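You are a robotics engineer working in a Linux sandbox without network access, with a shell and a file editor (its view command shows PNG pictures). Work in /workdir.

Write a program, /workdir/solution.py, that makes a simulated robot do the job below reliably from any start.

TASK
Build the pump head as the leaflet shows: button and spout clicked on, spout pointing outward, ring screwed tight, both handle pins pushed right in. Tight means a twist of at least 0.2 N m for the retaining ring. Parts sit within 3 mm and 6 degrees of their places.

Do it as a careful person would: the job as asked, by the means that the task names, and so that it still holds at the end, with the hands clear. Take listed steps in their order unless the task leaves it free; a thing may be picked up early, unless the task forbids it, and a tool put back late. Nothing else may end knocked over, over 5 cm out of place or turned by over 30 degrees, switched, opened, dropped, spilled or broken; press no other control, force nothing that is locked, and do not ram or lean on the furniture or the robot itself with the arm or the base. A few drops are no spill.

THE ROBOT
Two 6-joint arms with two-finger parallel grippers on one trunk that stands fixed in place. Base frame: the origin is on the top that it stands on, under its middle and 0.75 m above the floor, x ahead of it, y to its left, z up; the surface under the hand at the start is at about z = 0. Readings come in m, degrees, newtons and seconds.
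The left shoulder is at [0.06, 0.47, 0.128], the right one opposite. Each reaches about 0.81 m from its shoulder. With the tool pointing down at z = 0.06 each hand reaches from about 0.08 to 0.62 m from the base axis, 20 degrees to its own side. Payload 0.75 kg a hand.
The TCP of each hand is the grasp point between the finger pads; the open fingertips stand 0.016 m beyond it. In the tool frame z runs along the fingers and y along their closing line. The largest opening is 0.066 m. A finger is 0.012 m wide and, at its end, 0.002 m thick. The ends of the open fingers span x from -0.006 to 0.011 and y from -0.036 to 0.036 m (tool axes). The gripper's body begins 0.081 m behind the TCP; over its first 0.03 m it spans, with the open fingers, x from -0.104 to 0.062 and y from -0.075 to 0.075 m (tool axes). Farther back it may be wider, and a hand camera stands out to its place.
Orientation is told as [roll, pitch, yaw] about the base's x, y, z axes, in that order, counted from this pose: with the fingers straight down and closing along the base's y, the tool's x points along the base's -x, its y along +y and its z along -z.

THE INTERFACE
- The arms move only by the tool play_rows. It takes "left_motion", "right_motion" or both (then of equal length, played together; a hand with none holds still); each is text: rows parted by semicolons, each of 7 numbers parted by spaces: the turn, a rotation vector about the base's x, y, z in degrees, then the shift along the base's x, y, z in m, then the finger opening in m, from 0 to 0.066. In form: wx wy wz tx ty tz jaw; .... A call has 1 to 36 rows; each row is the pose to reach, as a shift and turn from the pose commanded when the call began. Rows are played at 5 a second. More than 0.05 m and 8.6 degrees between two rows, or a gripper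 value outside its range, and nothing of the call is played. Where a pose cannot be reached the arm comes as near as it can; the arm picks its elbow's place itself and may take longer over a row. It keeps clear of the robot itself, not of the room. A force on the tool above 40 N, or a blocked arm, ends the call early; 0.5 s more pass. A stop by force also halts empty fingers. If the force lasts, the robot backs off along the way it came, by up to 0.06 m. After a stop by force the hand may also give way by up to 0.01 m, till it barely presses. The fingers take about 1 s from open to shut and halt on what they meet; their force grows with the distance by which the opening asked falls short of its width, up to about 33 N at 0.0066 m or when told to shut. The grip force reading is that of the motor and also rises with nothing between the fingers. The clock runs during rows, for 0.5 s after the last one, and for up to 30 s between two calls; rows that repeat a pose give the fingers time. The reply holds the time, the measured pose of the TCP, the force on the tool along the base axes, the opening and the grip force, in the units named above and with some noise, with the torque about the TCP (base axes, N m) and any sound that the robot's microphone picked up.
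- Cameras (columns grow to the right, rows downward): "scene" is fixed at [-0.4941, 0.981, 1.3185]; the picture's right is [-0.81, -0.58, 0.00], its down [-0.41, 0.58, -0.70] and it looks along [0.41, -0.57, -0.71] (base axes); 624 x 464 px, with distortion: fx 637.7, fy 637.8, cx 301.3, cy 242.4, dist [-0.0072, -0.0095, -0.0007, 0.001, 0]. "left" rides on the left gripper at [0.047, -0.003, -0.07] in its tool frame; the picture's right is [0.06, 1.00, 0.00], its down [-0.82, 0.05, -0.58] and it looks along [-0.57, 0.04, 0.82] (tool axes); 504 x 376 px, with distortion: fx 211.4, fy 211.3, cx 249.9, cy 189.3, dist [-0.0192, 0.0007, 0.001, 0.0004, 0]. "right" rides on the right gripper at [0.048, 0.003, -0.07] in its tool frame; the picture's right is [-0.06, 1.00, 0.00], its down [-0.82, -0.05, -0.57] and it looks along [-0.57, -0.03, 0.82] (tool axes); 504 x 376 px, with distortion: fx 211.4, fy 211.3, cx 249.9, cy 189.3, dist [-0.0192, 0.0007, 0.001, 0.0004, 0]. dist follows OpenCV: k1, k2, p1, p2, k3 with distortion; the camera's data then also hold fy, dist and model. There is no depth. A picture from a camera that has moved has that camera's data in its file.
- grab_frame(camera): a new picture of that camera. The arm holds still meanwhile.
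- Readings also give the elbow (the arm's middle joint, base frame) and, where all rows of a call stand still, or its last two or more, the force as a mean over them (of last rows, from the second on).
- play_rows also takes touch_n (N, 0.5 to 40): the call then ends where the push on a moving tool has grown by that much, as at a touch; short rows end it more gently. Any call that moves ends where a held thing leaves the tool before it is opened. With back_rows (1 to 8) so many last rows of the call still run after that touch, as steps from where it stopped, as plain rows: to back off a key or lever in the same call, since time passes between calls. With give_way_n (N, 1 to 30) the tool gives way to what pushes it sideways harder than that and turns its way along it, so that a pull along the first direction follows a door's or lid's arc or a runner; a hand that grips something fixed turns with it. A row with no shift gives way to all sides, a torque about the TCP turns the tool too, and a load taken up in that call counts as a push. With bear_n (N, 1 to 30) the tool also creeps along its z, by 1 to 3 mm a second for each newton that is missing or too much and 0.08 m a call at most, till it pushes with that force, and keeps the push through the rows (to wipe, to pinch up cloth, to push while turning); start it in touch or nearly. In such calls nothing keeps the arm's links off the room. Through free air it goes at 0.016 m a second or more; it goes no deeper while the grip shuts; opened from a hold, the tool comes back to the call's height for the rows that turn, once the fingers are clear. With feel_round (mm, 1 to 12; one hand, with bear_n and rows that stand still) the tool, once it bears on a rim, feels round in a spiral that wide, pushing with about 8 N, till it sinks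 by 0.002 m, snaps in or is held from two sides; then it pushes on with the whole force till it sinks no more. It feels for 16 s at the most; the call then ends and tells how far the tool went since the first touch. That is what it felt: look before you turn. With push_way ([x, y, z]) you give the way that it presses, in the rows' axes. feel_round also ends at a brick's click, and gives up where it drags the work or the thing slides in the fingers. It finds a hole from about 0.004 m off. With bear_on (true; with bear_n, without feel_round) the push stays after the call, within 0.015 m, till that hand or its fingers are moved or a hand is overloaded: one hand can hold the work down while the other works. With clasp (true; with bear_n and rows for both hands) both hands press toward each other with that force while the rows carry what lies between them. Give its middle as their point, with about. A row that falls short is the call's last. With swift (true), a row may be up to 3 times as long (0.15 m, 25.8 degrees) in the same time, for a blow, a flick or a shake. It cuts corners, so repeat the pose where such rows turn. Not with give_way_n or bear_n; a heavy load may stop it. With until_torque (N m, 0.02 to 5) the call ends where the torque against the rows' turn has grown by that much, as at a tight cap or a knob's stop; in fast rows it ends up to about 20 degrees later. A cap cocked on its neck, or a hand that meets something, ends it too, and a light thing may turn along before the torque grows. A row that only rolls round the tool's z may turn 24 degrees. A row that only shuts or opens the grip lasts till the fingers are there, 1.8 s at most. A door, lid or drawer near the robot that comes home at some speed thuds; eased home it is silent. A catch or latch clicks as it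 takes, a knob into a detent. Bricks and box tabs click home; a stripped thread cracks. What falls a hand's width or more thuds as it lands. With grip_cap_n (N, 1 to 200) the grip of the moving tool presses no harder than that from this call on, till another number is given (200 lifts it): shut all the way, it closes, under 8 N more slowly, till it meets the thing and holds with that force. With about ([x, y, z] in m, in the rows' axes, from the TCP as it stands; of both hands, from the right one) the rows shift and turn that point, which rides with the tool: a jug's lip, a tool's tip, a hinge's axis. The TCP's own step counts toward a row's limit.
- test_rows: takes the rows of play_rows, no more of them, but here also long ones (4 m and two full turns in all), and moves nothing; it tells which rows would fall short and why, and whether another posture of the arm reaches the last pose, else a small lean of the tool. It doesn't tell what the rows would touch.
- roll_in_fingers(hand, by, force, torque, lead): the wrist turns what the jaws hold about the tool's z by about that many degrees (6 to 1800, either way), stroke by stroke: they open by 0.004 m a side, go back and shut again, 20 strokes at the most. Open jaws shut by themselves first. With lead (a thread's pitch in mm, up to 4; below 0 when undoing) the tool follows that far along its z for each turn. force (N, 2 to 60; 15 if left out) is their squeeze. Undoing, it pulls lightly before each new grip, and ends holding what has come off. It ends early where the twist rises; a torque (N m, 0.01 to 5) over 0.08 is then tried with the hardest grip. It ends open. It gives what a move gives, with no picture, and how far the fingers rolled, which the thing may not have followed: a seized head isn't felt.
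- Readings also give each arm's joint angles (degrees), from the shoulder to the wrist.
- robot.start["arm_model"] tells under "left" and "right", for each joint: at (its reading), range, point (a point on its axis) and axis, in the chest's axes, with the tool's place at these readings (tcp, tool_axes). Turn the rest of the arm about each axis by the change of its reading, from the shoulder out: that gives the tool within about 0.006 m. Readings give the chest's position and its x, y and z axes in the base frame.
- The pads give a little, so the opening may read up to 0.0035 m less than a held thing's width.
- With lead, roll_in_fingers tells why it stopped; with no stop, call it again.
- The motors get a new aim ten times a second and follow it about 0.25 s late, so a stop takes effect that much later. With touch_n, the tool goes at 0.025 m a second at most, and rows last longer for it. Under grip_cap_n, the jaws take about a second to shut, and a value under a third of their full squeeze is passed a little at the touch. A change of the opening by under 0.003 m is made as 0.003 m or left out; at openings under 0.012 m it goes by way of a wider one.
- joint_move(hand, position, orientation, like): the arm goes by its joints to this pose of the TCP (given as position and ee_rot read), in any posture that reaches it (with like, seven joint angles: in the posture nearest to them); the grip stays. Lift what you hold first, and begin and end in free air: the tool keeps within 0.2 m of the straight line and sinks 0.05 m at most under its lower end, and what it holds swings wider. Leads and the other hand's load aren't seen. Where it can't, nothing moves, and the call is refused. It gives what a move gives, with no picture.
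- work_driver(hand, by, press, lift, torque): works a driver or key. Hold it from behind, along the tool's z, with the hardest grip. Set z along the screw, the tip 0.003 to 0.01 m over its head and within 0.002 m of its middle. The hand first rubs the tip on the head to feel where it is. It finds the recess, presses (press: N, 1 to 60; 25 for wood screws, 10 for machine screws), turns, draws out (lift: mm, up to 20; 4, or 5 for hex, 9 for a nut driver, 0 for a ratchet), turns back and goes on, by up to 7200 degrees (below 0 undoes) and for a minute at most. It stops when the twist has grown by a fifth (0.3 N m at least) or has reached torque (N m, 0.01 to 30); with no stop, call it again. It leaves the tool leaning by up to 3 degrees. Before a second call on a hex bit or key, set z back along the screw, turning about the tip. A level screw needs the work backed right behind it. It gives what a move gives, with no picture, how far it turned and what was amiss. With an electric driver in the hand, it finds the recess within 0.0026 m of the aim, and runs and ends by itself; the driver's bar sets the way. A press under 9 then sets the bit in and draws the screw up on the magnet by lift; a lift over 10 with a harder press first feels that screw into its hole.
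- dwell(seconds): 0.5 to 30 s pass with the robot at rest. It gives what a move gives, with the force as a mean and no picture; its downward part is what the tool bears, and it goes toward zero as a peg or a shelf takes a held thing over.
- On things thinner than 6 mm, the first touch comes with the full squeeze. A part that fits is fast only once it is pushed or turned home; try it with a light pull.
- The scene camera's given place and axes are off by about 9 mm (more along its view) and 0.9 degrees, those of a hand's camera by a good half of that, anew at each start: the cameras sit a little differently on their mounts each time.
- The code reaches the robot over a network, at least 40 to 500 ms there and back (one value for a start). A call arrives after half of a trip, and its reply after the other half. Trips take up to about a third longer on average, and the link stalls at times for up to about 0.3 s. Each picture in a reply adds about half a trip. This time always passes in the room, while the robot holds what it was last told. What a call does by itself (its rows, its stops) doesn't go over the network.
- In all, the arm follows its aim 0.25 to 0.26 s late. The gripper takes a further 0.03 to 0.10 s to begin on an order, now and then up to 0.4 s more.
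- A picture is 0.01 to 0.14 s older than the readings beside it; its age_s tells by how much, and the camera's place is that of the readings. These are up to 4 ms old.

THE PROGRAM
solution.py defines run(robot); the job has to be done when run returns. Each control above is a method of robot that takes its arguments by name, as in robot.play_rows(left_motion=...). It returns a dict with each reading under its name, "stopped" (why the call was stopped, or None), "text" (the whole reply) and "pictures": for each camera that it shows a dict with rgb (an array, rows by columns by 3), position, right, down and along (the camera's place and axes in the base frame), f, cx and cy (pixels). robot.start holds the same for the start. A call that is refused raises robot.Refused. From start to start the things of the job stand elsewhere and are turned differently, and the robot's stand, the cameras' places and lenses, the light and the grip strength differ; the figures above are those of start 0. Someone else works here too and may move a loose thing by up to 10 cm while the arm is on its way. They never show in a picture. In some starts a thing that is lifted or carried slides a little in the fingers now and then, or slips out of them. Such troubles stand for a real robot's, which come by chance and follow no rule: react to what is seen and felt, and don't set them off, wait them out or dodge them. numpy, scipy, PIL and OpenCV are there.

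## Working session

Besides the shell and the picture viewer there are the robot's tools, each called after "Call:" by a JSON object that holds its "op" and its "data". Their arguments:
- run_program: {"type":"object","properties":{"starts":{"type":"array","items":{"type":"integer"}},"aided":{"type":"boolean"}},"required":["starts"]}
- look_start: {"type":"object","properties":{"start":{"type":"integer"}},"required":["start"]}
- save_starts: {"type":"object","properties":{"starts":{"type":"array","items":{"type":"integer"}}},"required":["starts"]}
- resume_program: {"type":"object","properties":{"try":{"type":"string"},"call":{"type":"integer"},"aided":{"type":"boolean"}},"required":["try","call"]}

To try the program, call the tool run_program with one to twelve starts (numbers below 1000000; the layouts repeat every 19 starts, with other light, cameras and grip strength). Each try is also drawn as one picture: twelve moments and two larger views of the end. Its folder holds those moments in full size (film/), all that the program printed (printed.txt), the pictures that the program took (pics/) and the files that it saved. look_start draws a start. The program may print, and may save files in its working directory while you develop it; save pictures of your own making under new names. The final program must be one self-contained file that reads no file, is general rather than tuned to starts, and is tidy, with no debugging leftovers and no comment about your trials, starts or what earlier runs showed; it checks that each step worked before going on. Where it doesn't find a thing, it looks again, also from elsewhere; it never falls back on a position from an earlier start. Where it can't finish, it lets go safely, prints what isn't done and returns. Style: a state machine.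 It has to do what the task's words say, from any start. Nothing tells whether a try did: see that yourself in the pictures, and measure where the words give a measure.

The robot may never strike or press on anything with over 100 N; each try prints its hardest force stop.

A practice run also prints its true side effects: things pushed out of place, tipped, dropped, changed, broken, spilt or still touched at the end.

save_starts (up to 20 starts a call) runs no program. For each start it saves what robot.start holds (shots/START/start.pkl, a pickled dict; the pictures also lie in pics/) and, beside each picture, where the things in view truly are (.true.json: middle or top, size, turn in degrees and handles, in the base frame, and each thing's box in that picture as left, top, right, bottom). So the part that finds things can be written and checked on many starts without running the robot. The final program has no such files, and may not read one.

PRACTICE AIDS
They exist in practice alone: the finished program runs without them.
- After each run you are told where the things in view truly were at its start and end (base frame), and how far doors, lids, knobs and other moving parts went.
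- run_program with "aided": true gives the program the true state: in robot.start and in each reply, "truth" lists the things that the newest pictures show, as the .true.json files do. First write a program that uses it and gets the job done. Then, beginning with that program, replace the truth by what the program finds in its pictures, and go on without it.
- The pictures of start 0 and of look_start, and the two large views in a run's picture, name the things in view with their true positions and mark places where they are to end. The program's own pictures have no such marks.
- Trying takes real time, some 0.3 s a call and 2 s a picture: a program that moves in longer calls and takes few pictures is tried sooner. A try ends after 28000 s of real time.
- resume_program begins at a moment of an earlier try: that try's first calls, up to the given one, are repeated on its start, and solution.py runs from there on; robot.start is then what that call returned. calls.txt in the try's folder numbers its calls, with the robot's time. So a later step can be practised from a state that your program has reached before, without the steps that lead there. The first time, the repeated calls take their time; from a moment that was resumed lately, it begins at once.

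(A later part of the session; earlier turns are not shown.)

```bash
cd /workdir; cat src/00_head.py src/10_poses.py src/30_models.py src/40_views.py
```

```text
"""Builds the pump head with two soft arms, guided by their hand cameras.

Poses are 4 x 4 matrices in the base frame, in metres. Models and offsets are written in millimetres.
"""
import collections
import functools
import itertools
import re

import cv2
import numpy as np
from scipy.spatial import cKDTree
from scipy.spatial.transform import Rotation

MM = 0.001
DEG = np.pi / 180
EX, EY, EZ = np.eye(3)
UNITS = np.repeat([MM, DEG], 3)
# ---------------------------------------------------------------------------------------------- poses

def unit(v):
    return v / np.maximum(np.linalg.norm(v, axis=-1, keepdims=True), 1e-12)


def exp_turn(v):
    return cv2.Rodrigues(np.array(v, float))[0]


def log_turn(R):
    v = np.array([R[2, 1] - R[1, 2], R[0, 2] - R[2, 0], R[1, 0] - R[0, 1]]) / 2
    sin, cos = np.sqrt(v @ v), (R[0, 0] + R[1, 1] + R[2, 2] - 1) / 2
    if cos < -0.99:
        return Rotation.from_matrix(R).as_rotvec()
    return v * (np.arctan2(sin, cos) / sin if sin > 1e-12 else 1)


def pose(R=np.eye(3), p=(0, 0, 0)):
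    M = np.eye(4)
    M[:3, :3], M[:3, 3] = R, p
    return M


def shift(x=0.0, y=0.0, z=0.0):
    """A shift given in millimetres."""
    return pose(p=(x * MM, y * MM, z * MM))


def turn(axis, degrees):
    return pose(exp_turn(axis * degrees * DEG))


def inverse(M):
    return pose(M[:3, :3].T, -M[:3, :3].T @ M[:3, 3])


def apply(M, points):
    return np.asarray(points) @ M[:3, :3].T + M[:3, 3]


def nudge(M, d):
    """The pose M shifted by d[:3] and turned about its own origin by the rotation vector d[3:]."""
    return pose(exp_turn(d[3:]) @ M[:3, :3], M[:3, 3] + d[:3])


def gap(A, B):
    """The nudge that takes pose B to pose A."""
    return np.concatenate([A[:3, 3] - B[:3, 3], log_turn(A[:3, :3] @ B[:3, :3].T)])


def heading(v):
    return np.arctan2(v[1], v[0]) / DEG


def angle(a, b):
    return np.arccos(np.clip(unit(a) @ unit(b), -1, 1)) / DEG


def distance(A, B):
    """How far apart the origins of two poses are, in millimetres."""
    return np.linalg.norm(A[:3, 3] - B[:3, 3]) / MM


def cheapest(costs, extra):
    """The least of some costs, once extra(k), which is slow and never below 0, is added; and its number k."""
    best = np.inf, None
    for k in np.argsort(costs):
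        if costs[k] >= best[0]:
            break
        best = min(best, (costs[k] + extra(k), k), key=first)
    return best


def first(option):
    return option[0]


def grid(*spans):
    """All points of a regular grid about the origin; each span is (reach, step)."""
    axes = [np.arange(-int(reach / step), int(reach / step) + 1) * step for reach, step in spans]
    return np.stack(np.meshgrid(*axes, indexing='ij'), -1).reshape(-1, len(spans))
# --------------------------------------------------------------------------------------------- models

PAINTS = ['black', 'gloss', 'slate', 'grey', 'white', 'steel', 'red', 'orange', 'yellow', 'green']


def finger(side):
    """A finger in the tool's frame when the grip is shut."""
    loops = []
    for z, bulge in ((-80, 0), (-60, 5), (-53, 7), (-47, 6), (-41, 3.2), (-37, 0), (16, 0)):
        d = 16 - z
        far, near, outer = -1.9 - 0.36 * min(d, 72), 7.9 + 0.2 * min(d, 72) + bulge, 2 + 0.43 * min(d, 60)
        loop = np.array([(far, 0.1 * d, z), (near, 0.12 * d, z), (near, outer, z), (far, outer, z)])
        loops.append((loop * [1, side, 1])[::side])
    return Shape(black=[skin(loops)])


FINGERS = {side: finger(side) for side in (1, -1)}
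HAND_BOXES = np.array([[(28, -26, -101), (78, 26, -58)], [(-104, -75, -200), (62, 75, -81)]])   # camera, body
HAND_BODY = Shape(black=[box(*ends.T.ravel()) for ends in HAND_BOXES])


@functools.lru_cache(8)
def hand(opening):
    return HAND_BODY.joined([(shape, shift(y=side * opening / 2)) for side, shape in FINGERS.items()])


@functools.lru_cache(8)
def hand_dots(opening):
    dots = hand(opening).dots
    return np.vstack([dots[::12], dots[dots[:, 2] > -0.03]])


def housing():
    body = lathe([(56, 0), (56, 25.2), (53.9, 27.3), (40.1, 27.3), (40.1, 43.8), (38.3, 45.6), (26.7, 45.6), (26.7, 54),
                  (24.7, 54), (24.7, 14), (8.5, 14), (8.5, 25.8), (4.2, 25.8), (4.2, 14)], 40)
    socket = lathe([(11.7, 16), (11.7, 30), (5, 30), (5, 18)], 20, (64.2, 0, 0))
    pieces = [body, socket, box(50, 74.8, -11, 11, 10.6, 16.8), box(-74.4, -50, -15.2, 15.2, 9, 25.9)]
    for s in (1, -1):
        pieces += [box(-9.1, 9.1, 38.5 * s, 41 * s, 25, 44), box(10.3, 14.7, 42 * s, 51.5 * s, 25, 35.4)]
    return Shape(gloss=pieces)


def handle():
    path = np.vstack([(9.7, 47.7), arc((-45.6, 23.4), 24.3, 90, 180, 7),
                      arc((-45.6, -23.4), 24.3, 180, 270, 7), (9.7, -47.7)])
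    section = np.array([(-6.3, 0), (6.3, 0), (6.3, 14.4), (-6.3, 14.4)])
    holes = [lathe([(2.6, 41.35), (2.6, 54.05)], 12, (0, 0, 7.8), turn(EX, 90 * s)) for s in (1, -1)]
    return Shape(slate=[sweep(np.c_[path, np.zeros(len(path))], section, EZ)] + holes)


def spout():
    path = np.vstack([(0, 26.8), arc((32.5, 15), 11.8, 90, 19, 6), (46.9, 9.4)])
    hub = lathe([(4.7, 0), (4.7, 11.2), (8.4, 11.2), (8.4, 31.5), (7.3, 34), (4.9, 35)], 16)
    return Shape(black=[hub], steel=[sweep(np.insert(path, 1, 0, 1), circle(4.3, 12), EY)])


def tray():
    posts = [lathe([(7, 7), (7, 21.2), (3, 21.2), (3, 9)], 16, (-35.1, -75.1, 0)),
             lathe([(8.8, 7), (8.8, 17)], 16, (-35.1, -10, 0)),
             lathe([(11, 7), (11, 21.5), (5.1, 21.5), (5.1, 9)], 20, (-12, 65, 0)), box(-42, -31.7, 59, 71, 7, 29.7)]
    posts += [box(36 + 2.5 * s, 36 + 7.5 * s, y - 2, y + 2, 7, 18) for y in (-66, -51, 9, 24) for s in (1, -1)]
    return Shape(grey=[box(-70, 70, -110, 110, 0, 8)], white=posts)


SHAPES = {
    'housing': housing(), 'handle': handle(), 'spout': spout(), 'tray': tray(),
    'valve': Shape(orange=[lathe([(2.6, 0), (2.6, 13), (8.2, 13), (8.2, 14.6), (4.9, 14.6), (4.9, 34)], 16)]),
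    'spring': Shape(steel=[hoop([(11.5, 0), (11.5, 34), (10.1, 34), (10.1, 0)], 20)]),
    'bellows': Shape(white=[lathe([(23.9, 0), (23.9, 37.7), (5.5, 37.7), (5.5, 46)], 32)]),
    'button': Shape(red=[lathe([(23.9, 0), (23.9, 1.5), (20.9, 1.5), (19.6, 18)], 32)]),
    'ring': Shape(grey=[hoop([(29.9, 0), (29.8, 19), (21, 19), (21, 17.4), (28, 17.4), (28, 0)])]),
    'pin': Shape(steel=[lathe([(1.3, 0), (2.3, 1.5), (2.3, 25)], 12)],
                 yellow=[lathe([(6.2, 24.2), (6.2, 34.4), (3.5, 34.7)], 16)]),
}
# ------------------------------------------------------------------------------------------- pictures

MAT = 0.65                                                   # the mat is greener than this
CELL = 2 * MM
PLAN = np.stack(np.meshgrid(np.arange(-0.14, 0.72, CELL), np.arange(-0.7, 0.7, CELL), indexing='ij'), -1)


def ramp(x, low, high):
    return np.clip((x - low) / (high - low), 0, 1)


def camera_pose(picture):
    u, _, v = np.linalg.svd(np.array([picture['right'], picture['down'], picture['along']]).T)
    return pose(u @ v, picture['position'])


class View:
    """One picture of a hand camera, freed of its distortion, with its edges and what covers it."""

    def __init__(self, picture):
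        self.size = np.array(picture['rgb'].shape[1::-1])
        self.focal = np.array([picture['f'], picture.get('fy', picture['f'])])
        self.middle = np.array([picture['cx'], picture['cy']])
        self.lens = np.vstack([np.c_[np.diag(self.focal), self.middle], EZ])
        maps = cv2.initUndistortRectifyMap(self.lens, np.array(picture.get('dist', np.zeros(5)), float), None,
                                           self.lens, self.size.tolist(), cv2.CV_32FC1)
        self.rgb = cv2.remap(picture['rgb'], *maps, cv2.INTER_CUBIC, borderMode=cv2.BORDER_REPLICATE)
        self.cover(np.zeros((0, 3, 3)))

    def cover(self, triangles):
        """Notes the camera-frame triangles of the hand, and masks them in the picture."""
        self.covers, self.free = triangles, self.beside(triangles)
        View.edge_field.cache_clear()

    def beside(self, triangles):
        """1 where the picture is clear of some camera-frame triangles and of its own border, else 0."""
        mask = np.ones(self.rgb.shape[:2], np.uint8)
        for corners in self.project(triangles[triangles[..., 2].min(1) > 0.004]).clip(-4000, 4000).round():
            cv2.fillConvexPoly(mask, corners.astype(np.int32), 0)
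        return cv2.erode(mask, np.ones((7, 7), np.uint8), borderValue=0, borderType=cv2.BORDER_CONSTANT)

    def project(self, points):
        return points[..., :2] / np.maximum(points[..., 2:], 1e-4) * self.focal + self.middle

    def inside(self, uv):
        return ((uv > 3) & (uv < self.size - 4)).all(-1)

    def steepness(self):
        """For each pixel, the steepness of its ray: 1 straight down, 0 for a level or rising ray."""
        x, y = (np.float32((np.arange(n) - c) / f) for n, c, f in zip(self.size, self.middle, self.focal))
        a, b, c = np.float32(-self.camera.value[2, :3])
        return np.maximum(a * x + b * y[:, None] + c, 0) / np.sqrt(x ** 2 + y[:, None] ** 2 + 1)

    def tones(self):
        """The smoothed picture on a square-root scale, which evens out light and shade."""
        return np.sqrt(cv2.GaussianBlur(self.rgb.astype(np.float32), (0, 0), 0.7) + 4)

    @functools.lru_cache(5)
    def slopes(self):
        """The colour gradients along the columns and the rows, and their usual size on plain ground."""
        tones = self.tones()
        gx, gy = (cv2.Sobel(tones, -1, dx, 1 - dx, scale=0.125) for dx in (1, 0))
        return gx, gy, float(np.median(np.linalg.norm(gx[::4, ::4], axis=2)))

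    @functools.lru_cache(8)
    def edge_field(self, blur):
        """Edge direction (as a doubled angle) times edge strength, spread over blur pixels."""
        gx, gy, noise = self.slopes()
        xx, yy, xy = (np.einsum('ijk,ijk->ij', a, b) for a, b in ((gx, gx), (gy, gy), (gx, gy)))
        field = np.dstack([xx - yy, 2 * xy]) / (xx + yy + (0.12 + 3 * noise) ** 2)[..., None]
        return cv2.GaussianBlur(field, (0, 0), blur) * (1 + 0.5 * blur) * self.free[..., None]

    @functools.lru_cache(20)
    def paints(self):
        """How well each pixel suits each paint, from 0 to 255. Bare steel is told by its many edges."""
        hue = hues(self.tones())
        mat = (hue[..., 1] > MAT) & (self.free > 0)
        level = np.percentile(hue[..., 0][mat] if mat.any() else hue[..., 0], 30)
        light, green, warm = cv2.split(hue * np.float32([1, 8, 8] / level))
        hot = ramp(warm, 1.6, 2.6)
        plain = ramp(green, 1, 0.5) * (1 - hot)
        busy = cv2.GaussianBlur(np.linalg.norm(self.edge_field(0.5), axis=2), (0, 0), 2)
        suits = dict(black=plain * ramp(light, 1, 0.7), gloss=plain * ramp(light, 1.2, 0.8),
                     slate=plain * ramp(abs(light - 0.95), 0.55, 0.3),
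                     grey=plain * ramp(light, 0.7, 0.95), white=plain * ramp(light, 0.85, 1.15),
                     steel=ramp(busy, 0.1, 0.5) * ramp(green, 1.5, 0.9) * (1 - hot), red=hot * ramp(green, -1.3, -1.9),
                     orange=hot * ramp(abs(green + 0.95), 1.1, 0.6), yellow=hot * ramp(green, -0.3, 0.2),
                     green=1 - plain - hot)
        return (np.dstack([suits[paint] for paint in PAINTS]) * 255).astype(np.uint8)

    def solid(self, points):
        """For camera-frame points, from -1 where the picture shows the mat to 1 where it does not."""
        return 1 - sample(self.paints()[..., PAINTS.index('green')], self.project(points)) / 127.5

    def plan(self, image, height):
        """An image of this view, laid on the level plane at a height."""
        cell = np.array([[0, CELL, PLAN[0, 0, 0]], [CELL, 0, PLAN[0, 0, 1]], [0, 0, height], [0, 0, 1]])
        return cv2.warpPerspective(image, self.lens @ inverse(self.camera.value)[:3] @ cell, PLAN.shape[1::-1],
                                   flags=cv2.INTER_LINEAR | cv2.WARP_INVERSE_MAP)

    def edge_peaks(self, uv, normal, reach):
        """Offsets and strengths of the edges that cross the normals within reach pixels of uv."""
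        gx, gy, noise = self.slopes()
        steps = np.arange(-reach - 1, reach + 1.01, 0.5)
        at = uv[:, None] + steps[:, None] * normal[:, None]
        gx, gy, nx, ny = sample(gx, at), sample(gy, at), normal[:, 0, None, None], normal[:, 1, None, None]
        across = cv2.GaussianBlur(np.linalg.norm(gx * nx + gy * ny, axis=2), (3, 1), 0)
        along = np.linalg.norm(gx * ny - gy * nx, axis=2)
        a, b, c = across[:, :-2], across[:, 1:-1], across[:, 2:]
        offset = steps[1:-1] + 0.25 * (a - c) / np.minimum(a - 2 * b + c, -1e-6)
        strength = np.maximum(b - 0.7 * along[:, 1:-1] - 1.5 * noise, 0) * ((b >= a) & (b > c))
        return np.where(strength > 0, offset, 0), strength / (strength + 0.15 + 2 * noise)

    def normals(self, points, directions):
        """Where camera-frame edge points lie in the picture, and the edges' normals there."""
        uv = self.project(points)
        d = unit(self.project(points + 1e-4 * directions) - uv)
        return uv, np.stack([d[..., 1], -d[..., 0]], -1)

    def shows(self, points, triangles):
        """Which camera-frame points are in the picture and behind neither the hands nor the triangles."""
        seen = (points[:, 2] > 0.015) & self.inside(self.project(points))
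        seen[seen] = ~hidden(points[seen], np.vstack([self.covers] + triangles))
        return seen

    def outline(self, shape, M, others=(), spacing=2.5):
        """The visible edge points of a shape at camera-frame pose M: edge, place on it, whether on a contour."""
        corners = apply(M, shape.corners)
        front = np.sum(shape.normals * (inverse(M)[:3, 3] - shape.corners[shape.faces[:, 0]]), 1)[shape.sides] > 0
        contour = front[:, 0] != front[:, 1]
        edge = np.flatnonzero((contour | front[:, 0] & shape.sharp) & (corners[shape.edges, 2].max(1) > 0.02))
        a, b = corners[shape.edges[edge, 0]], corners[shape.edges[edge, 1]]
        length = np.minimum(np.linalg.norm(self.project(a) - self.project(b), axis=1), 500) / spacing
        ends = np.r_[0, np.cumsum(length)]
        at = np.arange(0.5, ends[-1], max(1, ends[-1] / 1800))
        k = np.searchsorted(ends, at) - 1
        t = (at - ends[k]) / length[k]
        seen = self.shows(a[k] + t[:, None] * (b - a)[k], [corners[shape.faces], *others])
        return edge[k[seen]], t[seen], contour[edge[k[seen]]]

    def support(self, points, directions, shifts, blur):
        """The edge evidence under camera-frame edge points for each camera-frame shift."""
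        _, normal = self.normals(points, directions)
        field = sample(self.edge_field(blur), self.project(points + shifts[:, None]))
        nx, ny = normal.T
        return field[..., 0] * (nx * nx - ny * ny) + field[..., 1] * 2 * nx * ny


def hidden(points, triangles, slack=1.2 * MM):
    """Which points lie behind some triangles, as seen from the origin."""
    a, b, c = triangles.transpose(1, 0, 2)
    normal = np.cross(b - a, c - a)
    depth = np.sum(normal * a, 1)
    a, b, c, normal, depth = (x[depth < 0].astype(np.float32) for x in (a, b, c, normal, depth))
    near = (points - slack * unit(points)).astype(np.float32)
    behind = near @ normal.T < depth
    for p, q in ((a, b), (b, c), (c, a)):
        behind &= near @ np.cross(p, q).T <= 0
    return behind.any(1)


def hues(tones):
    """Lightness, greenness and warmth (red against blue) of square-root tones."""
    return tones @ np.float32([[1 / 3, -0.65, 1], [1 / 3, 1, 0], [1 / 3, -0.35, -1]])


def sample(image, uv):
    return cv2.remap(image, uv.astype(np.float32), None, cv2.INTER_LINEAR)
```

```bash
cd /workdir; cat src/50_fit.py src/65_eye.py; sed -n 150,226p src/55_search.py
```

```text
# ---------------------------------------------------------------------------- fitting models to edges

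MOST = 100                                                   # pixels; a longer outline tells no more than this


class Node:
    """A pose that an adjustment may change."""
    size = 6
    step = staticmethod(nudge)

    def __init__(self, value, free=True):
        self.value, self.free, self.spread = value.copy(), free, np.zeros((self.size, self.size))


class Numbers(Node):
    """Plain numbers that an adjustment may change."""
    step = staticmethod(np.add)

    def __init__(self, values):
        self.size = len(values)
        super().__init__(np.array(values, float))


WORLD = Node(np.eye(4), free=False)


class Sight:
    """A shape, placed on a node by an offset, as one view shows it. With no weight it only covers others."""

    def __init__(self, view, shape, node, offset=np.eye(4), weight=1.0, camera=None, choose=None, most=np.inf):
        self.view, self.shape, self.node, self.offset, self.weight = view, shape, node, offset, weight
        self.camera, self.choose, self.most = camera or view.camera, choose, most
        self.count, self.score = 0, 0.0

    def pose(self):
        return inverse(self.camera.value) @ self.node.value @ self.offset

    def trace(self, others, spacing=2.5):
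        """Takes the edge points that should be visible now; returns their directions.

        The walls of a glossy thing mirror the mat, so there only the edges of its upper faces are trusted."""
        self.edge, self.t, contour = self.view.outline(self.shape, self.pose(), others, spacing)
        self.points, directions = self.shape.on_edges(self.edge, self.t)
        self.clear = np.where(self.shape.glossy[self.edge], self.shape.topside[self.edge], contour)
        self.trust = np.where(self.clear, 1, 0.4)
        if self.choose:
            self.trust = self.trust * self.choose(self.points, contour)
        self.trust = self.trust / max(1, self.trust.sum() * spacing / self.most)
        self.count = self.trust.sum()
        return directions

    def upper_dots(self, others, most=200):
        """The visible dots on the shape's upward faces, in the camera's frame."""
        shape, M = self.shape, self.pose()
        k = np.flatnonzero(shape.normals[shape.dot_face] @ (self.node.value @ self.offset)[2, :3] > 0.4)
        k = k[::1 + len(k) // most]
        points = apply(M, shape.dots[k])
        return points[self.view.shows(points, [shape.triangles(M), *others])]

    def paint_marks(self, others):
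        """How well the picture suits the paint at each visible dot of the shape, but for those on glossy walls."""
        shape, M = self.shape, self.pose()
        faces, points = shape.dot_face[shape.few], apply(M, shape.dots[shape.few])
        seen = self.view.shows(points, [shape.triangles(M), *others])
        seen &= (shape.paint[faces] != PAINTS.index('gloss')) | (shape.normals[faces, 2] > 0.5)
        columns, rows = self.view.project(points[seen]).round().astype(int).T
        return self.view.paints()[rows, columns, shape.paint[faces[seen]]] / 255

    def search(self, others, reach):
        M, directions = self.pose(), self.trace(others)
        if self.count:
            self.uv, self.normal = self.view.normals(apply(M, self.points), directions @ M[:3, :3].T)
            self.offsets, self.strengths = self.view.edge_peaks(self.uv, self.normal, reach)

    def equations(self, width):
        """The least-squares term of the edge points, each matched with its likeliest edge."""
        P = apply(self.pose(), self.points)
        misses = self.offsets - np.sum((self.view.project(P) - self.uv) * self.normal, 1)[:, None]
        liking = self.strengths / (1 + (misses / width) ** 2)
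        best = np.arange(len(P)), liking.argmax(1)
        miss = misses[best]
        weight = self.weight * self.trust * liking[best] / (1 + (miss / width) ** 2) / (1 + width ** 2)
        self.score = float(self.trust @ (self.strengths[best] * np.exp(-0.8 * miss ** 2)) / self.count)
        n = self.normal * self.view.focal
        pull = np.c_[n, -np.sum(n * P[:, :2], 1) / P[:, 2]] / P[:, 2:] @ self.camera.value[:3, :3].T
        world = apply(self.camera.value, P)
        nodes = [node for node in (self.node, self.camera) if node.free]
        slopes = [np.c_[pull, np.cross(world - n.value[:3, 3], pull)] * (1 if n is self.node else -1) for n in nodes]
        return nodes, np.hstack(slopes) if nodes else None, miss, weight


class Tie:
    """Something known beforehand: misses(), in standard deviations, should be small."""

    def __init__(self, nodes, misses):
        self.nodes, self.misses = [node for node in nodes if node.free], misses

    def slopes(self):
        now, columns = self.misses(), []
        for node in self.nodes:
            value = node.value
            for step in np.eye(node.size) * 1e-6:
                node.value = node.step(value, step)
                columns.append((now - self.misses()) / 1e-6)
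            node.value = value
        return np.array(columns).reshape(-1, len(now)).T


def tie(node, M, sigma, on=WORLD):
    """The node stands at pose M in the frame of another; sigma is in mm and degrees, in that frame's axes."""
    return Tie([node, on], lambda: gap(inverse(on.value) @ node.value, M) / (UNITS * sigma))


def solve(terms):
    """One least-squares step; each term holds free nodes, slopes, misses and weights."""
    nodes = list(dict.fromkeys(node for term in terms for node in term[0]))
    ends = np.cumsum([0] + [node.size for node in nodes])
    place = {node: np.arange(start, start + node.size) for node, start in zip(nodes, ends)}
    normal, right = np.eye(ends[-1]) * 1e-3, np.zeros(ends[-1])
    for group, slopes, misses, weights in terms:
        if group:
            k = np.concatenate([place[node] for node in group])
            normal[np.ix_(k, k)] += (slopes.T * weights) @ slopes
            right[k] += slopes.T @ (weights * misses)
    spread = np.linalg.inv(normal)
    step = spread @ right
    for node, k in place.items():
        node.value, node.spread = node.step(node.value, step[k]), spread[np.ix_(k, k)]


def adjust(sights, ties=(), reaches=(4, 2, 2)):
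    """Moves all free nodes till the shapes' edges lie on the pictures' edges and the ties are kept."""
    for reach in reaches:
        for sight, others in covering(sights):
            sight.search(others, reach)
        slopes = [t.slopes() for t in ties]
        for width in np.maximum(reach * np.array([0.6, 0.35, 0.2, 0.2]), 0.5):
            solve([s.equations(width) for s in sights if s.weight and s.count]
                  + [(t.nodes, slope, t.misses(), 1) for t, slope in zip(ties, slopes)])


def improve(sights, ties, search, margin, judges):
    """Adjusts anew after a search; keeps the outcome only if the judging sights score better by a margin."""
    poses, score = {node: node.value for s in sights for node in (s.node, s.camera)}, mean_score(judges)
    scores = {sight: (sight.score, sight.count) for sight in sights}
    search()
    adjust(sights, ties)
    if mean_score(judges) > score + margin:
        return True
    for node in poses:
        node.value = poses[node]
    for sight in sights:
        sight.score, sight.count = scores[sight]
    return False


def covering(sights):
    """Each sight that has weight, with the triangles of the other shapes that may cover it in its view."""
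    poses = [s.pose() for s in sights]
    centres = np.array([apply(M, s.shape.centre) for s, M in zip(sights, poses)])
    sizes = np.arcsin(np.minimum([s.shape.radius for s in sights] / np.linalg.norm(centres, axis=1), 1))
    near = np.arccos(np.clip(unit(centres) @ unit(centres).T, -1, 1)) < sizes + sizes[:, None]
    for sight, row in zip(sights, near):
        if sight.weight:
            yield sight, [s.shape.triangles(M) for s, M, close in zip(sights, poses, row)
                          if close and s.view is sight.view and s is not sight]


def mean_score(sights):
    return sum(s.score * s.count for s in sights) / (sum(s.count for s in sights) + 1e-9)
# ---------------------------------------------------------------------------------------- calibration

def read_pose(reading, name):
    R = Rotation.from_euler('xyz', reading[name + '_ee_rot'], degrees=True).as_matrix()
    return pose(R @ DOWN[:3, :3], reading[name + '_position'])


class Eye:
    """A hand camera with what is known of its mount and of how far its arm's joints are off their readings."""

    def __init__(self, name, start):
        self.name, self.side = name, SIDES[name]
        self.given_mount = inverse(read_pose(start, name)) @ camera_pose(start['pictures'][name])
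        self.mount, self.fingers_mount = Node(self.given_mount), self.given_mount
        self.errors = Numbers(np.zeros(10))

    def true_joints(self, q):
        return q + self.errors.value[:6] + np.r_[0, self.errors.value[6:], 0] * levers(q)

    def tool(self, q):
        """Where the tool truly is at the joint readings q."""
        return forward(self.side, self.true_joints(q))

    def view(self, picture, q, opening):
        view = View(picture)
        view.eye, view.q, view.opening, view.camera = self, q, opening, Node(self.camera(q))
        self.cover(view)
        return view

    def camera(self, q):
        return self.tool(q) @ self.mount.value

    def cover(self, view):
        view.cover(np.vstack([s.shape.triangles(s.pose()) for s in self.finger_sights(view)]))

    def finger_sights(self, view):
        def slim_part(points, contour):
            x, y, z = points.T / MM
            return contour & ((z > -32) | (z > -50) & (x < -10) & (abs(y) < 9))
        return [Sight(view, shape, WORLD, shift(y=side * view.opening / 2), camera=self.mount, choose=slim_part)
                for side, shape in FINGERS.items()]

    def find_mount(self, views):
        """Finds how the camera sits on the hand from the fingers' outlines."""
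        sights = [sight for view in views for sight in self.finger_sights(view)]
        for view in views:
            view.cover(np.zeros((0, 3, 3)))
        shifts, support = grid((13, 1), (13, 1), (13, 1.5)) * MM, 0
        for sight in sights:
            M, directions = sight.pose(), sight.trace([], spacing=6)
            k = sight.trust > 0
            support += sight.view.support(apply(M, sight.points[k]), directions[k] @ M[:3, :3].T, shifts, 2).mean(1)
        self.mount.value = self.mount.value @ pose(p=-shifts[support.argmax()])
        adjust(sights, [tie(self.mount, self.given_mount, [5, 5, 5, 0.35, 0.35, 0.35])], (5, 3, 2))
        self.fingers_mount = self.mount.value
        for view in views:
            self.cover(view)
        return mean_score(sights)

    def hold(self, view, sigma):
        """The tie that keeps a view's camera near where the arm's joints put it."""
        def misses():
            return gap(view.camera.value @ inverse(self.mount.value), self.tool(view.q)) / (UNITS * sigma)
        return Tie([view.camera, self.errors, self.mount], misses)

    def usual_errors(self):
        return Tie([self.errors], lambda: self.errors.value / DEG / [1, 1, 1, 2.5, 1.8, 2.5, 0.4, 0.4, 0.3, 0.3])


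def landmarks(views, reach, half=9):
    """Spots that look alike in the plans of two views: the views' numbers, the rays, how alike, whether bare mat."""
    size, found = half + reach, []
    plans = [view.plan(hues(view.tones()) * np.float32([0.4, 1.5, 1]), 0) for view in views]
    seen = [view.plan(view.free * (view.steepness() > 0.5), 0) for view in views]
    whole = [cv2.erode(mask, np.ones((2 * half - 3,) * 2, np.uint8)) for mask in seen]
    for i, plan in enumerate(plans):
        corner = sum(cv2.cornerMinEigenVal(channel, 11) for channel in cv2.split(plan)) * whole[i]
        peaks = (corner == cv2.dilate(corner, np.ones((13, 13)))) & (corner > 0)
        for r, c in np.argwhere(peaks[size:-size, size:-size]) + size:
            patch = plan[r - half:r + half + 1, c - half:c + half + 1]
            for j in (j for j in range(i + 1, len(views)) if seen[j][r, c]):
                around = plans[j][r - size:r + size + 1, c - size:c + size + 1]
                _, alike, _, (dc, dr) = cv2.minMaxLoc(cv2.matchTemplate(around, patch, cv2.TM_CCOEFF_NORMED))
                r2, c2 = r + dr - reach, c + dc - reach
                if alike > 0.7 and 0 < min(dr, dc) and max(dr, dc) < 2 * reach and whole[j][r2, c2]:
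                    ends = (i, PLAN[r, c]), (j, PLAN[r2, c2])
                    rays = [apply(inverse(views[k].camera.value), [*at, 0]) for k, at in ends]
                    found.append(((i, j), rays, alike, patch[..., 1].min() > 1.5 * MAT))
    return [np.array(column) for column in zip(*found)]


def line_up(views):
    """Finds the joints' errors: they have to bring each landmark to one place in all views."""
    eyes = list(dict.fromkeys(view.eye for view in views))

    def misses():
        cameras = np.array([view.eye.camera(view.q) for view in views])[which] / MM
        slope = np.einsum('nkij,nkj->nki', cameras[..., :3, :3], rays)
        slope = slope[..., :2] / slope[..., 2:]
        places = cameras[..., :2, 3] + slope * (np.where(bare, 0, 11)[:, None, None] - cameras[..., 2, 3:])
        apart, parallax = places[:, 0] - places[:, 1], np.where(bare, 0, 4)[:, None] * (slope[:, 0] - slope[:, 1])
        rise = -np.sum(apart * parallax, 1) / (np.sum(parallax ** 2, 1) + 1)
        return np.c_[apart + rise[:, None] * parallax, rise]

    for reach, widths in ((28, (50, 35, 25, 18, 12, 9, 6)), (9, (8, 5, 3, 3))):
        which, rays, alike, bare = landmarks(views, reach)
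        for width in widths:
            weights = np.sqrt(ramp(alike, 0.6, 0.9)) / (1 + np.sum(misses() ** 2, 1) / width ** 2) / min(width, 6)
            ties = [Tie([eye.errors for eye in eyes], lambda: (misses() * weights[:, None]).ravel())]
            solve([(t.nodes, t.slopes(), t.misses(), 1) for t in ties + [eye.usual_errors() for eye in eyes]])
        for view in views:
            view.camera.value = view.eye.camera(view.q)
    return np.sum(np.linalg.norm(misses(), axis=1) < 3), len(which)
    for _, liking, sights in sorted(tried, key=lambda t: -t[0])[:6]:
        thing = sights[0].node
        tilt, low = angle(thing.value[:3, 2], EZ), thing.lowest() * (thing.lowest() > 14 * MM)
        adjust(sights, [thing.resting()], (5, 3, 2))
        thing.score = mean_score(sights) - 0.15 * thing.among(sought.mirages)
        risen, tipped = abs(thing.lowest() - low - 5 * MM) / MM, abs(angle(thing.value[:3, 2], EZ) - tilt)
        fitted.append((thing.score + liking - 0.3 * ramp(risen, 6.5, 12) - 0.3 * ramp(tipped, 12, 22), thing))
    return max(fitted, key=first)[1] if fitted else None


def fixed(node):
    return Node(node.value, free=False)


def sights_of(thing, views, others, most=4):
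    """The sights of a thing in the nearest views that show it, followed by those of what may cover it there."""
    def seen(view):
        uv = view.project(apply(inverse(view.camera.value), thing.dots()[thing.shape.few]))
        return sample(view.free, uv[None]).mean() / np.linalg.norm(view.camera.value[:3, 3] - thing.centre())

    views = sorted((view for view in views if seen(view) > 1), key=lambda view: -seen(view))[:most]
    near = [t for t in others if t is not thing and np.linalg.norm(t.centre() - thing.centre()) < 0.1 + t.shape.radius]
    return [Sight(view, t.shape, t, weight=float(t is thing), camera=fixed(view.camera))
            for t in [thing] + near for view in views]


def slide(sights, poses, shifts, riders=(), blur=1.5):
    """Puts the first sight's node at the pose and shift that the pictures support best; returns that support.

    Other nodes may ride along with the shift."""
    node, best = sights[0].node, (-np.inf, None, None)
    for node.value in poses:
        support, count = np.zeros(len(shifts)), 10
        for sight, others in covering(sights):
            way = (sight.node in [node, *riders]) - (sight.camera in riders)
            if way:
                M, moves = sight.pose(), way * shifts @ sight.camera.value[:3, :3]
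                directions, dots, k = sight.trace(others, spacing=4), sight.upper_dots(others, 60), sight.clear
                if sight.trust[k].sum():
                    edges = apply(M, sight.points[k]), directions[k] @ M[:3, :3].T
                    support += sight.view.support(*edges, moves, blur) @ sight.trust[k]
                    count += sight.trust[k].sum()
                    if len(dots):
                        support += SOLID * sight.trust[k].sum() * (sight.view.solid(dots + moves[:, None]).mean(1) - 1)
        best = max(best, (support.max() / count, node.value, pose(p=shifts[support.argmax()])), key=first)
    node.value = best[1]
    for moved in [node, *riders]:
        moved.value = best[2] @ moved.value
    return best[0]


def orient(sights):
    """Turns the pump about its axis till the upper faces of all that juts out of it lie least on bare mat."""
    pump, scores = sights[0].node, np.zeros(120)
    shape, poses = pump.shape, [pump.value @ turn(EZ, 3 * k) for k in range(len(scores))]
    dots = shape.dots[(shape.normals[shape.dot_face, 2] > 0.5) & (np.hypot(*shape.dots[:, :2].T) > 57 * MM)]
    for sight, others in covering(sights):
        for k, M in enumerate(inverse(sight.camera.value) @ poses):
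            points = apply(M, dots)
            seen = sight.view.shows(points, [shape.triangles(M), *others])
            scores[k] += sight.view.solid(points[None])[0] @ seen
    pump.value = poses[scores.argmax()]


def bundle(views, things, reaches=(5, 3, 2)):
    """Fits the things, the cameras and the joints' errors to all views at once."""
    sights = []
    for view, thing in itertools.product(views, things):
        centre = apply(inverse(view.camera.value), thing.centre())
        if np.linalg.norm(centre) < 0.45 and angle(centre, EZ) < 62:
            sights.append(Sight(view, thing.shape, thing))
    eyes = dict.fromkeys(view.eye for view in views)
    ties = [view.eye.hold(view, [0.7, 0.7, 0.7, 0.12, 0.12, 0.12]) for view in views]
    ties += [eye.usual_errors() for eye in eyes] + [thing.resting(30) for thing in things]
    ties += [tie(eye.mount, eye.fingers_mount, [0.3, 0.3, 0.5, 0.25, 0.25, 0.25]) for eye in eyes]
    adjust(sights, ties, reaches)
    return mean_score(sights)
```

```bash
cd /workdir; cat src/70_arm.py src/75_grips.py
```

```text
# ------------------------------------------------------------------------------------------- the arms

OPEN = 66
STIFFNESS = np.array([165, 265, 280, 52, 120, 20])            # N m for each radian that a joint is held back
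JOINT_SETS = [3, 4, 5], [0, 3, 4, 5], [0, 2, 3, 4, 5], [0, 1, 3, 4, 5], [0, 1, 2, 3, 4, 5]   # the finest first


class Trouble(Exception):
    """A step did not go as it should."""


class Lost(Trouble):
    """A thing is not where it was thought to be."""

    def __init__(self, thing):
        super().__init__(f'the {thing.kind} is not where it was')
        thing.lost = True


class Arm(Eye):
    """A soft arm. Its joints rest below their aim and stick, so each aim has to lead its joint."""

    def __init__(self, robot, name):
        super().__init__(name, robot.start)
        self.robot, self.other = robot, None
        self.load = self.grip = None                         # the thing in the hand and the grip on it
        self.taken = self.held = None                        # the grip's site in the tool's frame, when last sure and now
        self.asked, self.aim, self.clicks = OPEN, None, 0
        self.way_out = None                                  # while the hand is in a tight place: the pose to leave by
        self.read(robot.start)

    def read(self, reply):
        self.q = backward(self.side, read_pose(reply, self.name))
        self.opening = reply[self.name + '_gripper_width'] / MM
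        self.force = np.array(reply.get(self.name + '_mean force') or reply[self.name + '_contact_force'])
        self.torque, self.squeeze = np.array(reply[self.name + '_torque']), reply[self.name + '_grip_force']

    def pose(self):
        return self.tool(self.q)

    def point(self):
        """The load's pose in the tool's frame."""
        return self.held @ inverse(self.grip.site)

    def dots(self):
        """Dots on the hand and its load."""
        dots = apply(self.pose(), hand_dots(round(self.opening)))
        return np.vstack([dots, apply(self.pose() @ self.point(), self.load.shape.dots[::5])]) if self.load else dots

    def load_box(self):
        """The box round the load in the tool's frame, in millimetres."""
        if self.load:
            corners = apply(self.point(), self.load.shape.corners) / MM
            return np.array([corners.min(0), corners.max(0)])

    def look(self, camera=None):
        """A new view, from where the joints put the camera or from where it is known to be."""
        view = self.view(self.robot.grab_frame(camera=self.name)['pictures'][self.name], self.q, self.opening)
        view.camera = camera or view.camera
        beside = hand(round(self.other.opening)).triangles(inverse(view.camera.value) @ self.other.pose())
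        view.cover(np.vstack([view.covers, beside]))
        return view

    def hand_sights(self, view, camera):
        """The sights of this hand, which rides with its camera, in a view of the other hand."""
        def slim_part(points, contour):
            return contour & (points[:, 2] > -45 * MM)
        tool = inverse(self.mount.value)
        return [Sight(view, shape, camera, tool @ shift(y=side * self.opening / 2), choose=slim_part, most=MOST / 2)
                for side, shape in FINGERS.items()] + [Sight(view, HAND_BODY, camera, tool, weight=0)]

    # ---- reach

    def readings(self, M):
        """The joint readings at which the tool truly stands at one or many poses, and their room in degrees."""
        q = backward(self.side, M)
        q = 2 * q - self.true_joints(q)
        return q, np.minimum(q - LOWEST, HIGHEST - q) / DEG

    def joints(self, M):
        q, room = self.readings(M)
        return q if (room > 0).all() else None

    def strain(self, M):
        """How awkward one or many poses are, from 0 up; endless if out of reach."""
        q, room = self.readings(M)
        near_ends = ramp(room, np.array([4, 5, 35, 30, 15, 25]), 0) @ [2, 1, 3, 1, 1, 1]
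        return np.where((room > [1, 1, 12, 2, 2, 2]).all(-1), near_ends + 0.5 * levers(q)[..., 1], np.inf)

    def raised(self, M, height):
        """The joint readings for the pose M, lifted till fingers and load are above a height, and leant if need be."""
        lowest = apply(M, np.vstack([TIP_Z * EZ, *([box_corners(self.load_box())] if self.load else [])]) * MM)[:, 2].min()
        outward = unit((M[:3, 3] - SHOULDER * [1, self.side, 1]) * [1, 1, 0])
        for lean in (0, 8, 16, 25, 35):
            q = self.joints(nudge(M, np.r_[EZ * max(0, height * MM - lowest), np.cross(outward, EZ) * lean * DEG]))
            if q is not None:
                return q

    # ---- orders

    def lead(self, q, way):
        """How far the aim has to lie from q to move each joint one way (-1 or 1), or to leave it at rest (0)."""
        load = levers(q)
        sag = np.array([0, 0.16, 0, 0, 0, 0]) + load * [0, 1.7, 0.47, 0.31, 0.16, 0]
        stick = np.array([0.13, 0.47, 0.38, 0.13, 0.2, 0.14]) + abs(load) * [0, 0.94, 0, 0, 0, 0]
        return (way * stick - sag) * DEG

    def home(self, q):
        """Goes to some joint readings by an absolute order, after which the aim is known exactly."""
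        aim = q + self.lead(q, 0)
        M = forward(self.side, aim)
        angles = Rotation.from_matrix(M[:3, :3] @ DOWN[:3, :3]).as_euler('xyz', degrees=True)
        self.note(self.robot.joint_move(hand=self.name, position=M[:3, 3].tolist(), orientation=angles.tolist()), aim)

    def rows(self, aims):
        start = forward(self.side, self.aim)
        steps = [gap(forward(self.side, q), start) for q in aims]
        return ';'.join('%.4f %.4f %.4f %.6f %.6f %.6f %.4f' % (*d[3:] / DEG, *d[:3], self.asked * MM) for d in steps)

    def play(self, aims, opening=None, others=None, **options):
        """Sends the aims as rows of one call, with the other arm's if there are any."""
        self.asked = self.asked if opening is None else min(opening, OPEN)
        orders = {self: aims, self.other: others} if others else {self: aims}
        reply = self.robot.play_rows(**{arm.name + '_motion': arm.rows(a) for arm, a in orders.items()}, **options)
        self.other.read(reply)
        for arm, a in orders.items():
            arm.note(reply, a[-1])
        self.clicks += len(re.findall('snap|click', reply['text']))
        if self.load and ('left the tool' in str(reply['stopped']) or self.opening < 0.4 * self.grip.width):
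            raise Lost(self.drop())
        if reply['stopped']:
            raise Trouble(f"the {self.name} arm was stopped: {reply['stopped']}")

    def note(self, reply, aim):
        self.read(reply)
        if reply['stopped']:
            self.aim = self.q.copy()
        elif re.search('out of reach|f[ae]ll short', reply['text']):
            self.aim = self.q + self.lead(self.q, 0)
        else:
            self.aim = np.array(aim)

    def drop(self):
        """Notes that the load has left the hand, and where; returns it."""
        thing, self.load = self.load, None
        thing.value = self.pose() @ self.point()
        return thing

    # ---- moves

    def step(self, change, rows=1):
        """Moves the joints by a small change and leaves them at rest."""
        q, way = self.q, ways(change)
        aims = [q + change * k / rows + self.lead(q, way) for k in [*range(rows + 1), rows, rows]]
        self.play(aims + [q + change + self.lead(q, 0)])

    def settle(self, goal, tolerance, point=np.eye(4), tries=8):
        """Steps till a pose that rides with the tool is at the goal, within a tolerance along the goal's axes."""
        scale = np.kron(np.eye(2), goal[:3, :3].T) / (UNITS * tolerance)[:, None]
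        extra = np.zeros(6)
        for _ in range(tries):
            miss = scale @ gap(goal, self.pose() @ point)
            if abs(miss).max() < 1:
                return
            slopes = scale @ jacobian(self.side, self.true_joints(self.q), point)
            for joints in JOINT_SETS:
                change = np.zeros(6)
                change[joints] = np.linalg.lstsq(slopes[:, joints], miss, rcond=None)[0]
                if abs(miss - slopes @ change).max() < 0.75:
                    break
            if abs(change).max() > 5 * DEG:
                self.line(goal @ inverse(point), speed=5)
                continue
            before = self.q
            self.step(change + extra * ways(change), 1 + int(abs(change).max() / (2 * DEG)))
            stuck = (change != 0) & (abs(self.q - before) < 0.04 * DEG)
            extra = np.where(stuck, np.minimum(extra + 0.07 * DEG, 0.3 * DEG), 0)

    def follow(self, path, opening=None, **options):
        """Plays a path of joint readings and leaves the joints at rest."""
        path = np.array([self.q, *path])
        way = ways(np.diff(path, axis=0))
        aims = [q + self.lead(q, w) for q, w in zip([*path, path[-1], path[-1]], [way[0], *way, way[-1], 0])]
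        for part in np.array_split(aims, (len(aims) + 13) // 14):
            self.play(part, opening, **options)

    def swing(self, *corners, opening=None):
        """Goes through some joint readings, from each to the next on the shortest way of the joints."""
        self.follow(joint_path([self.q, *corners]), opening, swift=True)

    def line(self, M, opening=None, speed=15):
        """Goes to the pose M on a straight line, by up to speed mm a row."""
        start = self.pose()
        d = gap(M, start)
        rows = int(1.3 * max(np.linalg.norm(d[:3]) / MM / speed, np.linalg.norm(d[3:]) / DEG / 5)) + 1
        path, room = self.readings(np.array([nudge(start, d * f) for f in eased(rows)]))
        if not (room > -0.8).all():
            raise Trouble(f'the {self.name} arm cannot reach there')
        self.follow(path, opening)

    def leave(self):
        """Goes straight out of a tight place."""
        M, self.way_out = self.way_out, None
        self.line(M, speed=8)

    def pushing(self, force, point):
        """Aims that build up a force (N, base axes) at a pose that rides with the tool, and keep it a while."""
        q, slopes = self.q, jacobian(self.side, self.true_joints(self.q), point)
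        way = ways(np.linalg.solve(slopes, np.r_[unit(force) * 2 * MM, 0, 0, 0]))
        return [q + self.lead(q, way) + slopes[:3].T @ force / STIFFNESS * min(1, k / 5) for k in range(8)]

    def easing(self):
        """Aims that take all push off the tool."""
        return list(np.linspace(self.aim, self.q + self.lead(self.q, 0), 4)[1:])

    def fingers(self, opening):
        """Moves the fingers alone."""
        self.play([self.aim] * 3, opening)


def ways(change):
    return np.clip(change / (0.02 * DEG), -1, 1)


def joint_path(corners):
    """The rows of joint readings on a way through some corners, slower at each of them."""
    path = []
    for a, b in zip(corners, corners[1:]):
        turned = np.abs(b - a) / DEG
        if turned.max() > 0.01:
            rows = int(max(turned @ [0.21, 0.21, 0.17, 0.08, 0.08, 0], turned.sum() / 11)) + 2
            path += [a + (b - a) * f for f in eased(rows)]
    return path or corners[-1:]


def eased(n):
    """n fractions of a way, with a soft start and a soft end."""
    t = np.arange(1, n + 1) / n
    return t - 0.6 * np.sin(2 * np.pi * t) / (2 * np.pi)
# ---------------------------------------------------------------------------------------------- grips

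PAD_X, TIP_Z = 2.5, 16                                       # the middle and the end of the pads in the tool's frame
SPINS = np.arange(0, 360, 15)


class Grip:
    """A way to take a part: the pads close on a site whose z is a cylinder's axis, and reach past it by a depth."""

    def __init__(self, site, width, depth, spin=0, pitch=0, pad=PAD_X):
        self.site, self.width = site @ turn(EZ, spin), width
        self.held = shift(pad, 0, TIP_Z - depth) @ inverse(turn(EY, pitch) @ DOWN)       # the site in the tool's frame
        self.tool = self.site @ inverse(self.held)                                       # the tool in the part's frame
        self.wide = np.clip(width + 9, 13.5, OPEN)


def grips(site, width, depth, pitches=(0, 10, 20), spins=SPINS):
    """Families of grips, pitched either way; those of one family differ only by a turn about the site's axis."""
    pitches = sorted({sign * pitch for pitch in pitches for sign in (1, -1)} - {-180})
    return [[Grip(site, width, depth, spin, pitch) for spin in spins] for pitch in pitches]


def singly(families):
    return [[grip] for family in families for grip in family]


def flanks(site, width, depth, spin=90, pitches=(90,)):
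    """Grips from the flat sides of the spout."""
    return singly(grips(site, width, depth, pitches, [side + a for side in (spin, spin + 180) for a in (0, -12, 12)]))


FITTING = {                                                  # grips with which a part can go to its place
    'housing': grips(shift(z=50), 53.6, 3.5),
    'pump': grips(shift(z=60), 59.8, 6),
    'valve': grips(shift(z=29), 9.8, 4, (0, 10, 20, 30)),
    'spring': grips(shift(z=29), 23, 4, (0, 10, 20, 30)),
    'bellows': grips(shift(z=42.5), 11, 3.3),
    'button': grips(shift(z=11), 40, 5),
    'ring': grips(shift(z=11), 59.8, 6),
    'spout': singly(grips(shift(z=27), 16.8, 5, spins=(0, 180))),
    'handle': singly(grips(shift(-69.9, 0, 8), 12.6, 4.5, spins=(90, 270))),
    'pin': grips(shift(z=30.5), 12.6, 4, (60, 70, 80))[3:],
}
SHIFTING = {                                                 # grips with which it can be laid elsewhere or passed on
    'valve': grips(shift(z=5), 5.2, 2.3, (65, 90, 115, 180)) + grips(shift(z=26), 9.8, 3, (45, 75, 105)),
    'spring': grips(shift(z=7), 23, 4, (65, 90, 115)) + grips(shift(z=27), 23, 4, (45,)),
    'bellows': grips(shift(z=14), 47.8, 5, (65, 90, 115, 160, 180)) + grips(shift(z=28), 47.8, 4, (0, 30, 40, 48, 54)),
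    'button': grips(shift(z=8), 41, 4, (135, 155, 180)) + grips(shift(z=11), 40, 4, (30, 40, 50)),
    'ring': grips(shift(z=8), 59.8, 4, (135, 155, 180)) + grips(shift(z=11), 59.8, 4, (30, 40, 50)),
    'spout': sum((flanks(shift(x, 0, 26.8) @ ON_SIDE, 8.6, 4) for x in (19, 26, 31)), [])
             + flanks(shift(45, 0, 15) @ turn(EY, -19), 8.6, 4) + flanks(shift(z=5), 9.4, 4)
             + flanks(shift(z=17.5) @ ON_SIDE, 35, 4),
    'handle': singly(grips(shift(-69.9, 0, 8), 12.6, 4, (35, 50), (90, 270)))
              + singly(sum((grips(shift(-30, y, 8), 12.6, 4, (0, 20, 40), (0, 180)) for y in (47.7, -47.7)), [])),
    'pin': grips(shift(z=30.5), 12.6, 4, (0, 45, 90, 105, 120)) + grips(shift(z=7), 4.4, 2, (65, 90, 115, 180)),
}


def box_corners(box):
    return np.array(list(itertools.product(*box.T)))


def clearance(M, dots, shut, opened, load=None, mat=0):
    """How many mm the hand at pose M, its fingers between two openings, keeps from the mat and from some dots."""
    boxes = [*HAND_BOXES] + ([] if load is None else [load])
    tips = box_corners(np.array([(-2, -opened / 2 - 2, TIP_Z), (8, opened / 2 + 2, TIP_Z)]))
    least = apply(M, np.vstack([tips, *map(box_corners, boxes)]) * MM)[:, 2].min() / MM - mat
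    points = M[:3, :3].T @ (dots - M[:3, 3]).T / MM
    x, y, back = points[0], abs(points[1]), TIP_Z - points[2]
    fingers = np.max([-back, back - 97, 0.94 * (-2 - 0.36 * back - x), x - 8 - 0.2 * back,
                      0.92 * (y - opened / 2 - 2 - 0.43 * back), shut / 2 + 0.1 * back - y], 0)
    gaps = [np.maximum(low[:, None] - points, points - high[:, None]).max(0) for low, high in boxes]
    return np.min([fingers, *gaps], initial=least)


def cramped(M, dots, grip, opened, mat=0):
    """The cost of the lack of room for a grip; endless if the hand would run into something."""
    room = clearance(M, dots, grip.width, opened, mat=mat)
    return 2 * ramp(room, 7, 0) ** 2 + 3 * ramp(room, 0.5, -1) if room > -1 else np.inf
```

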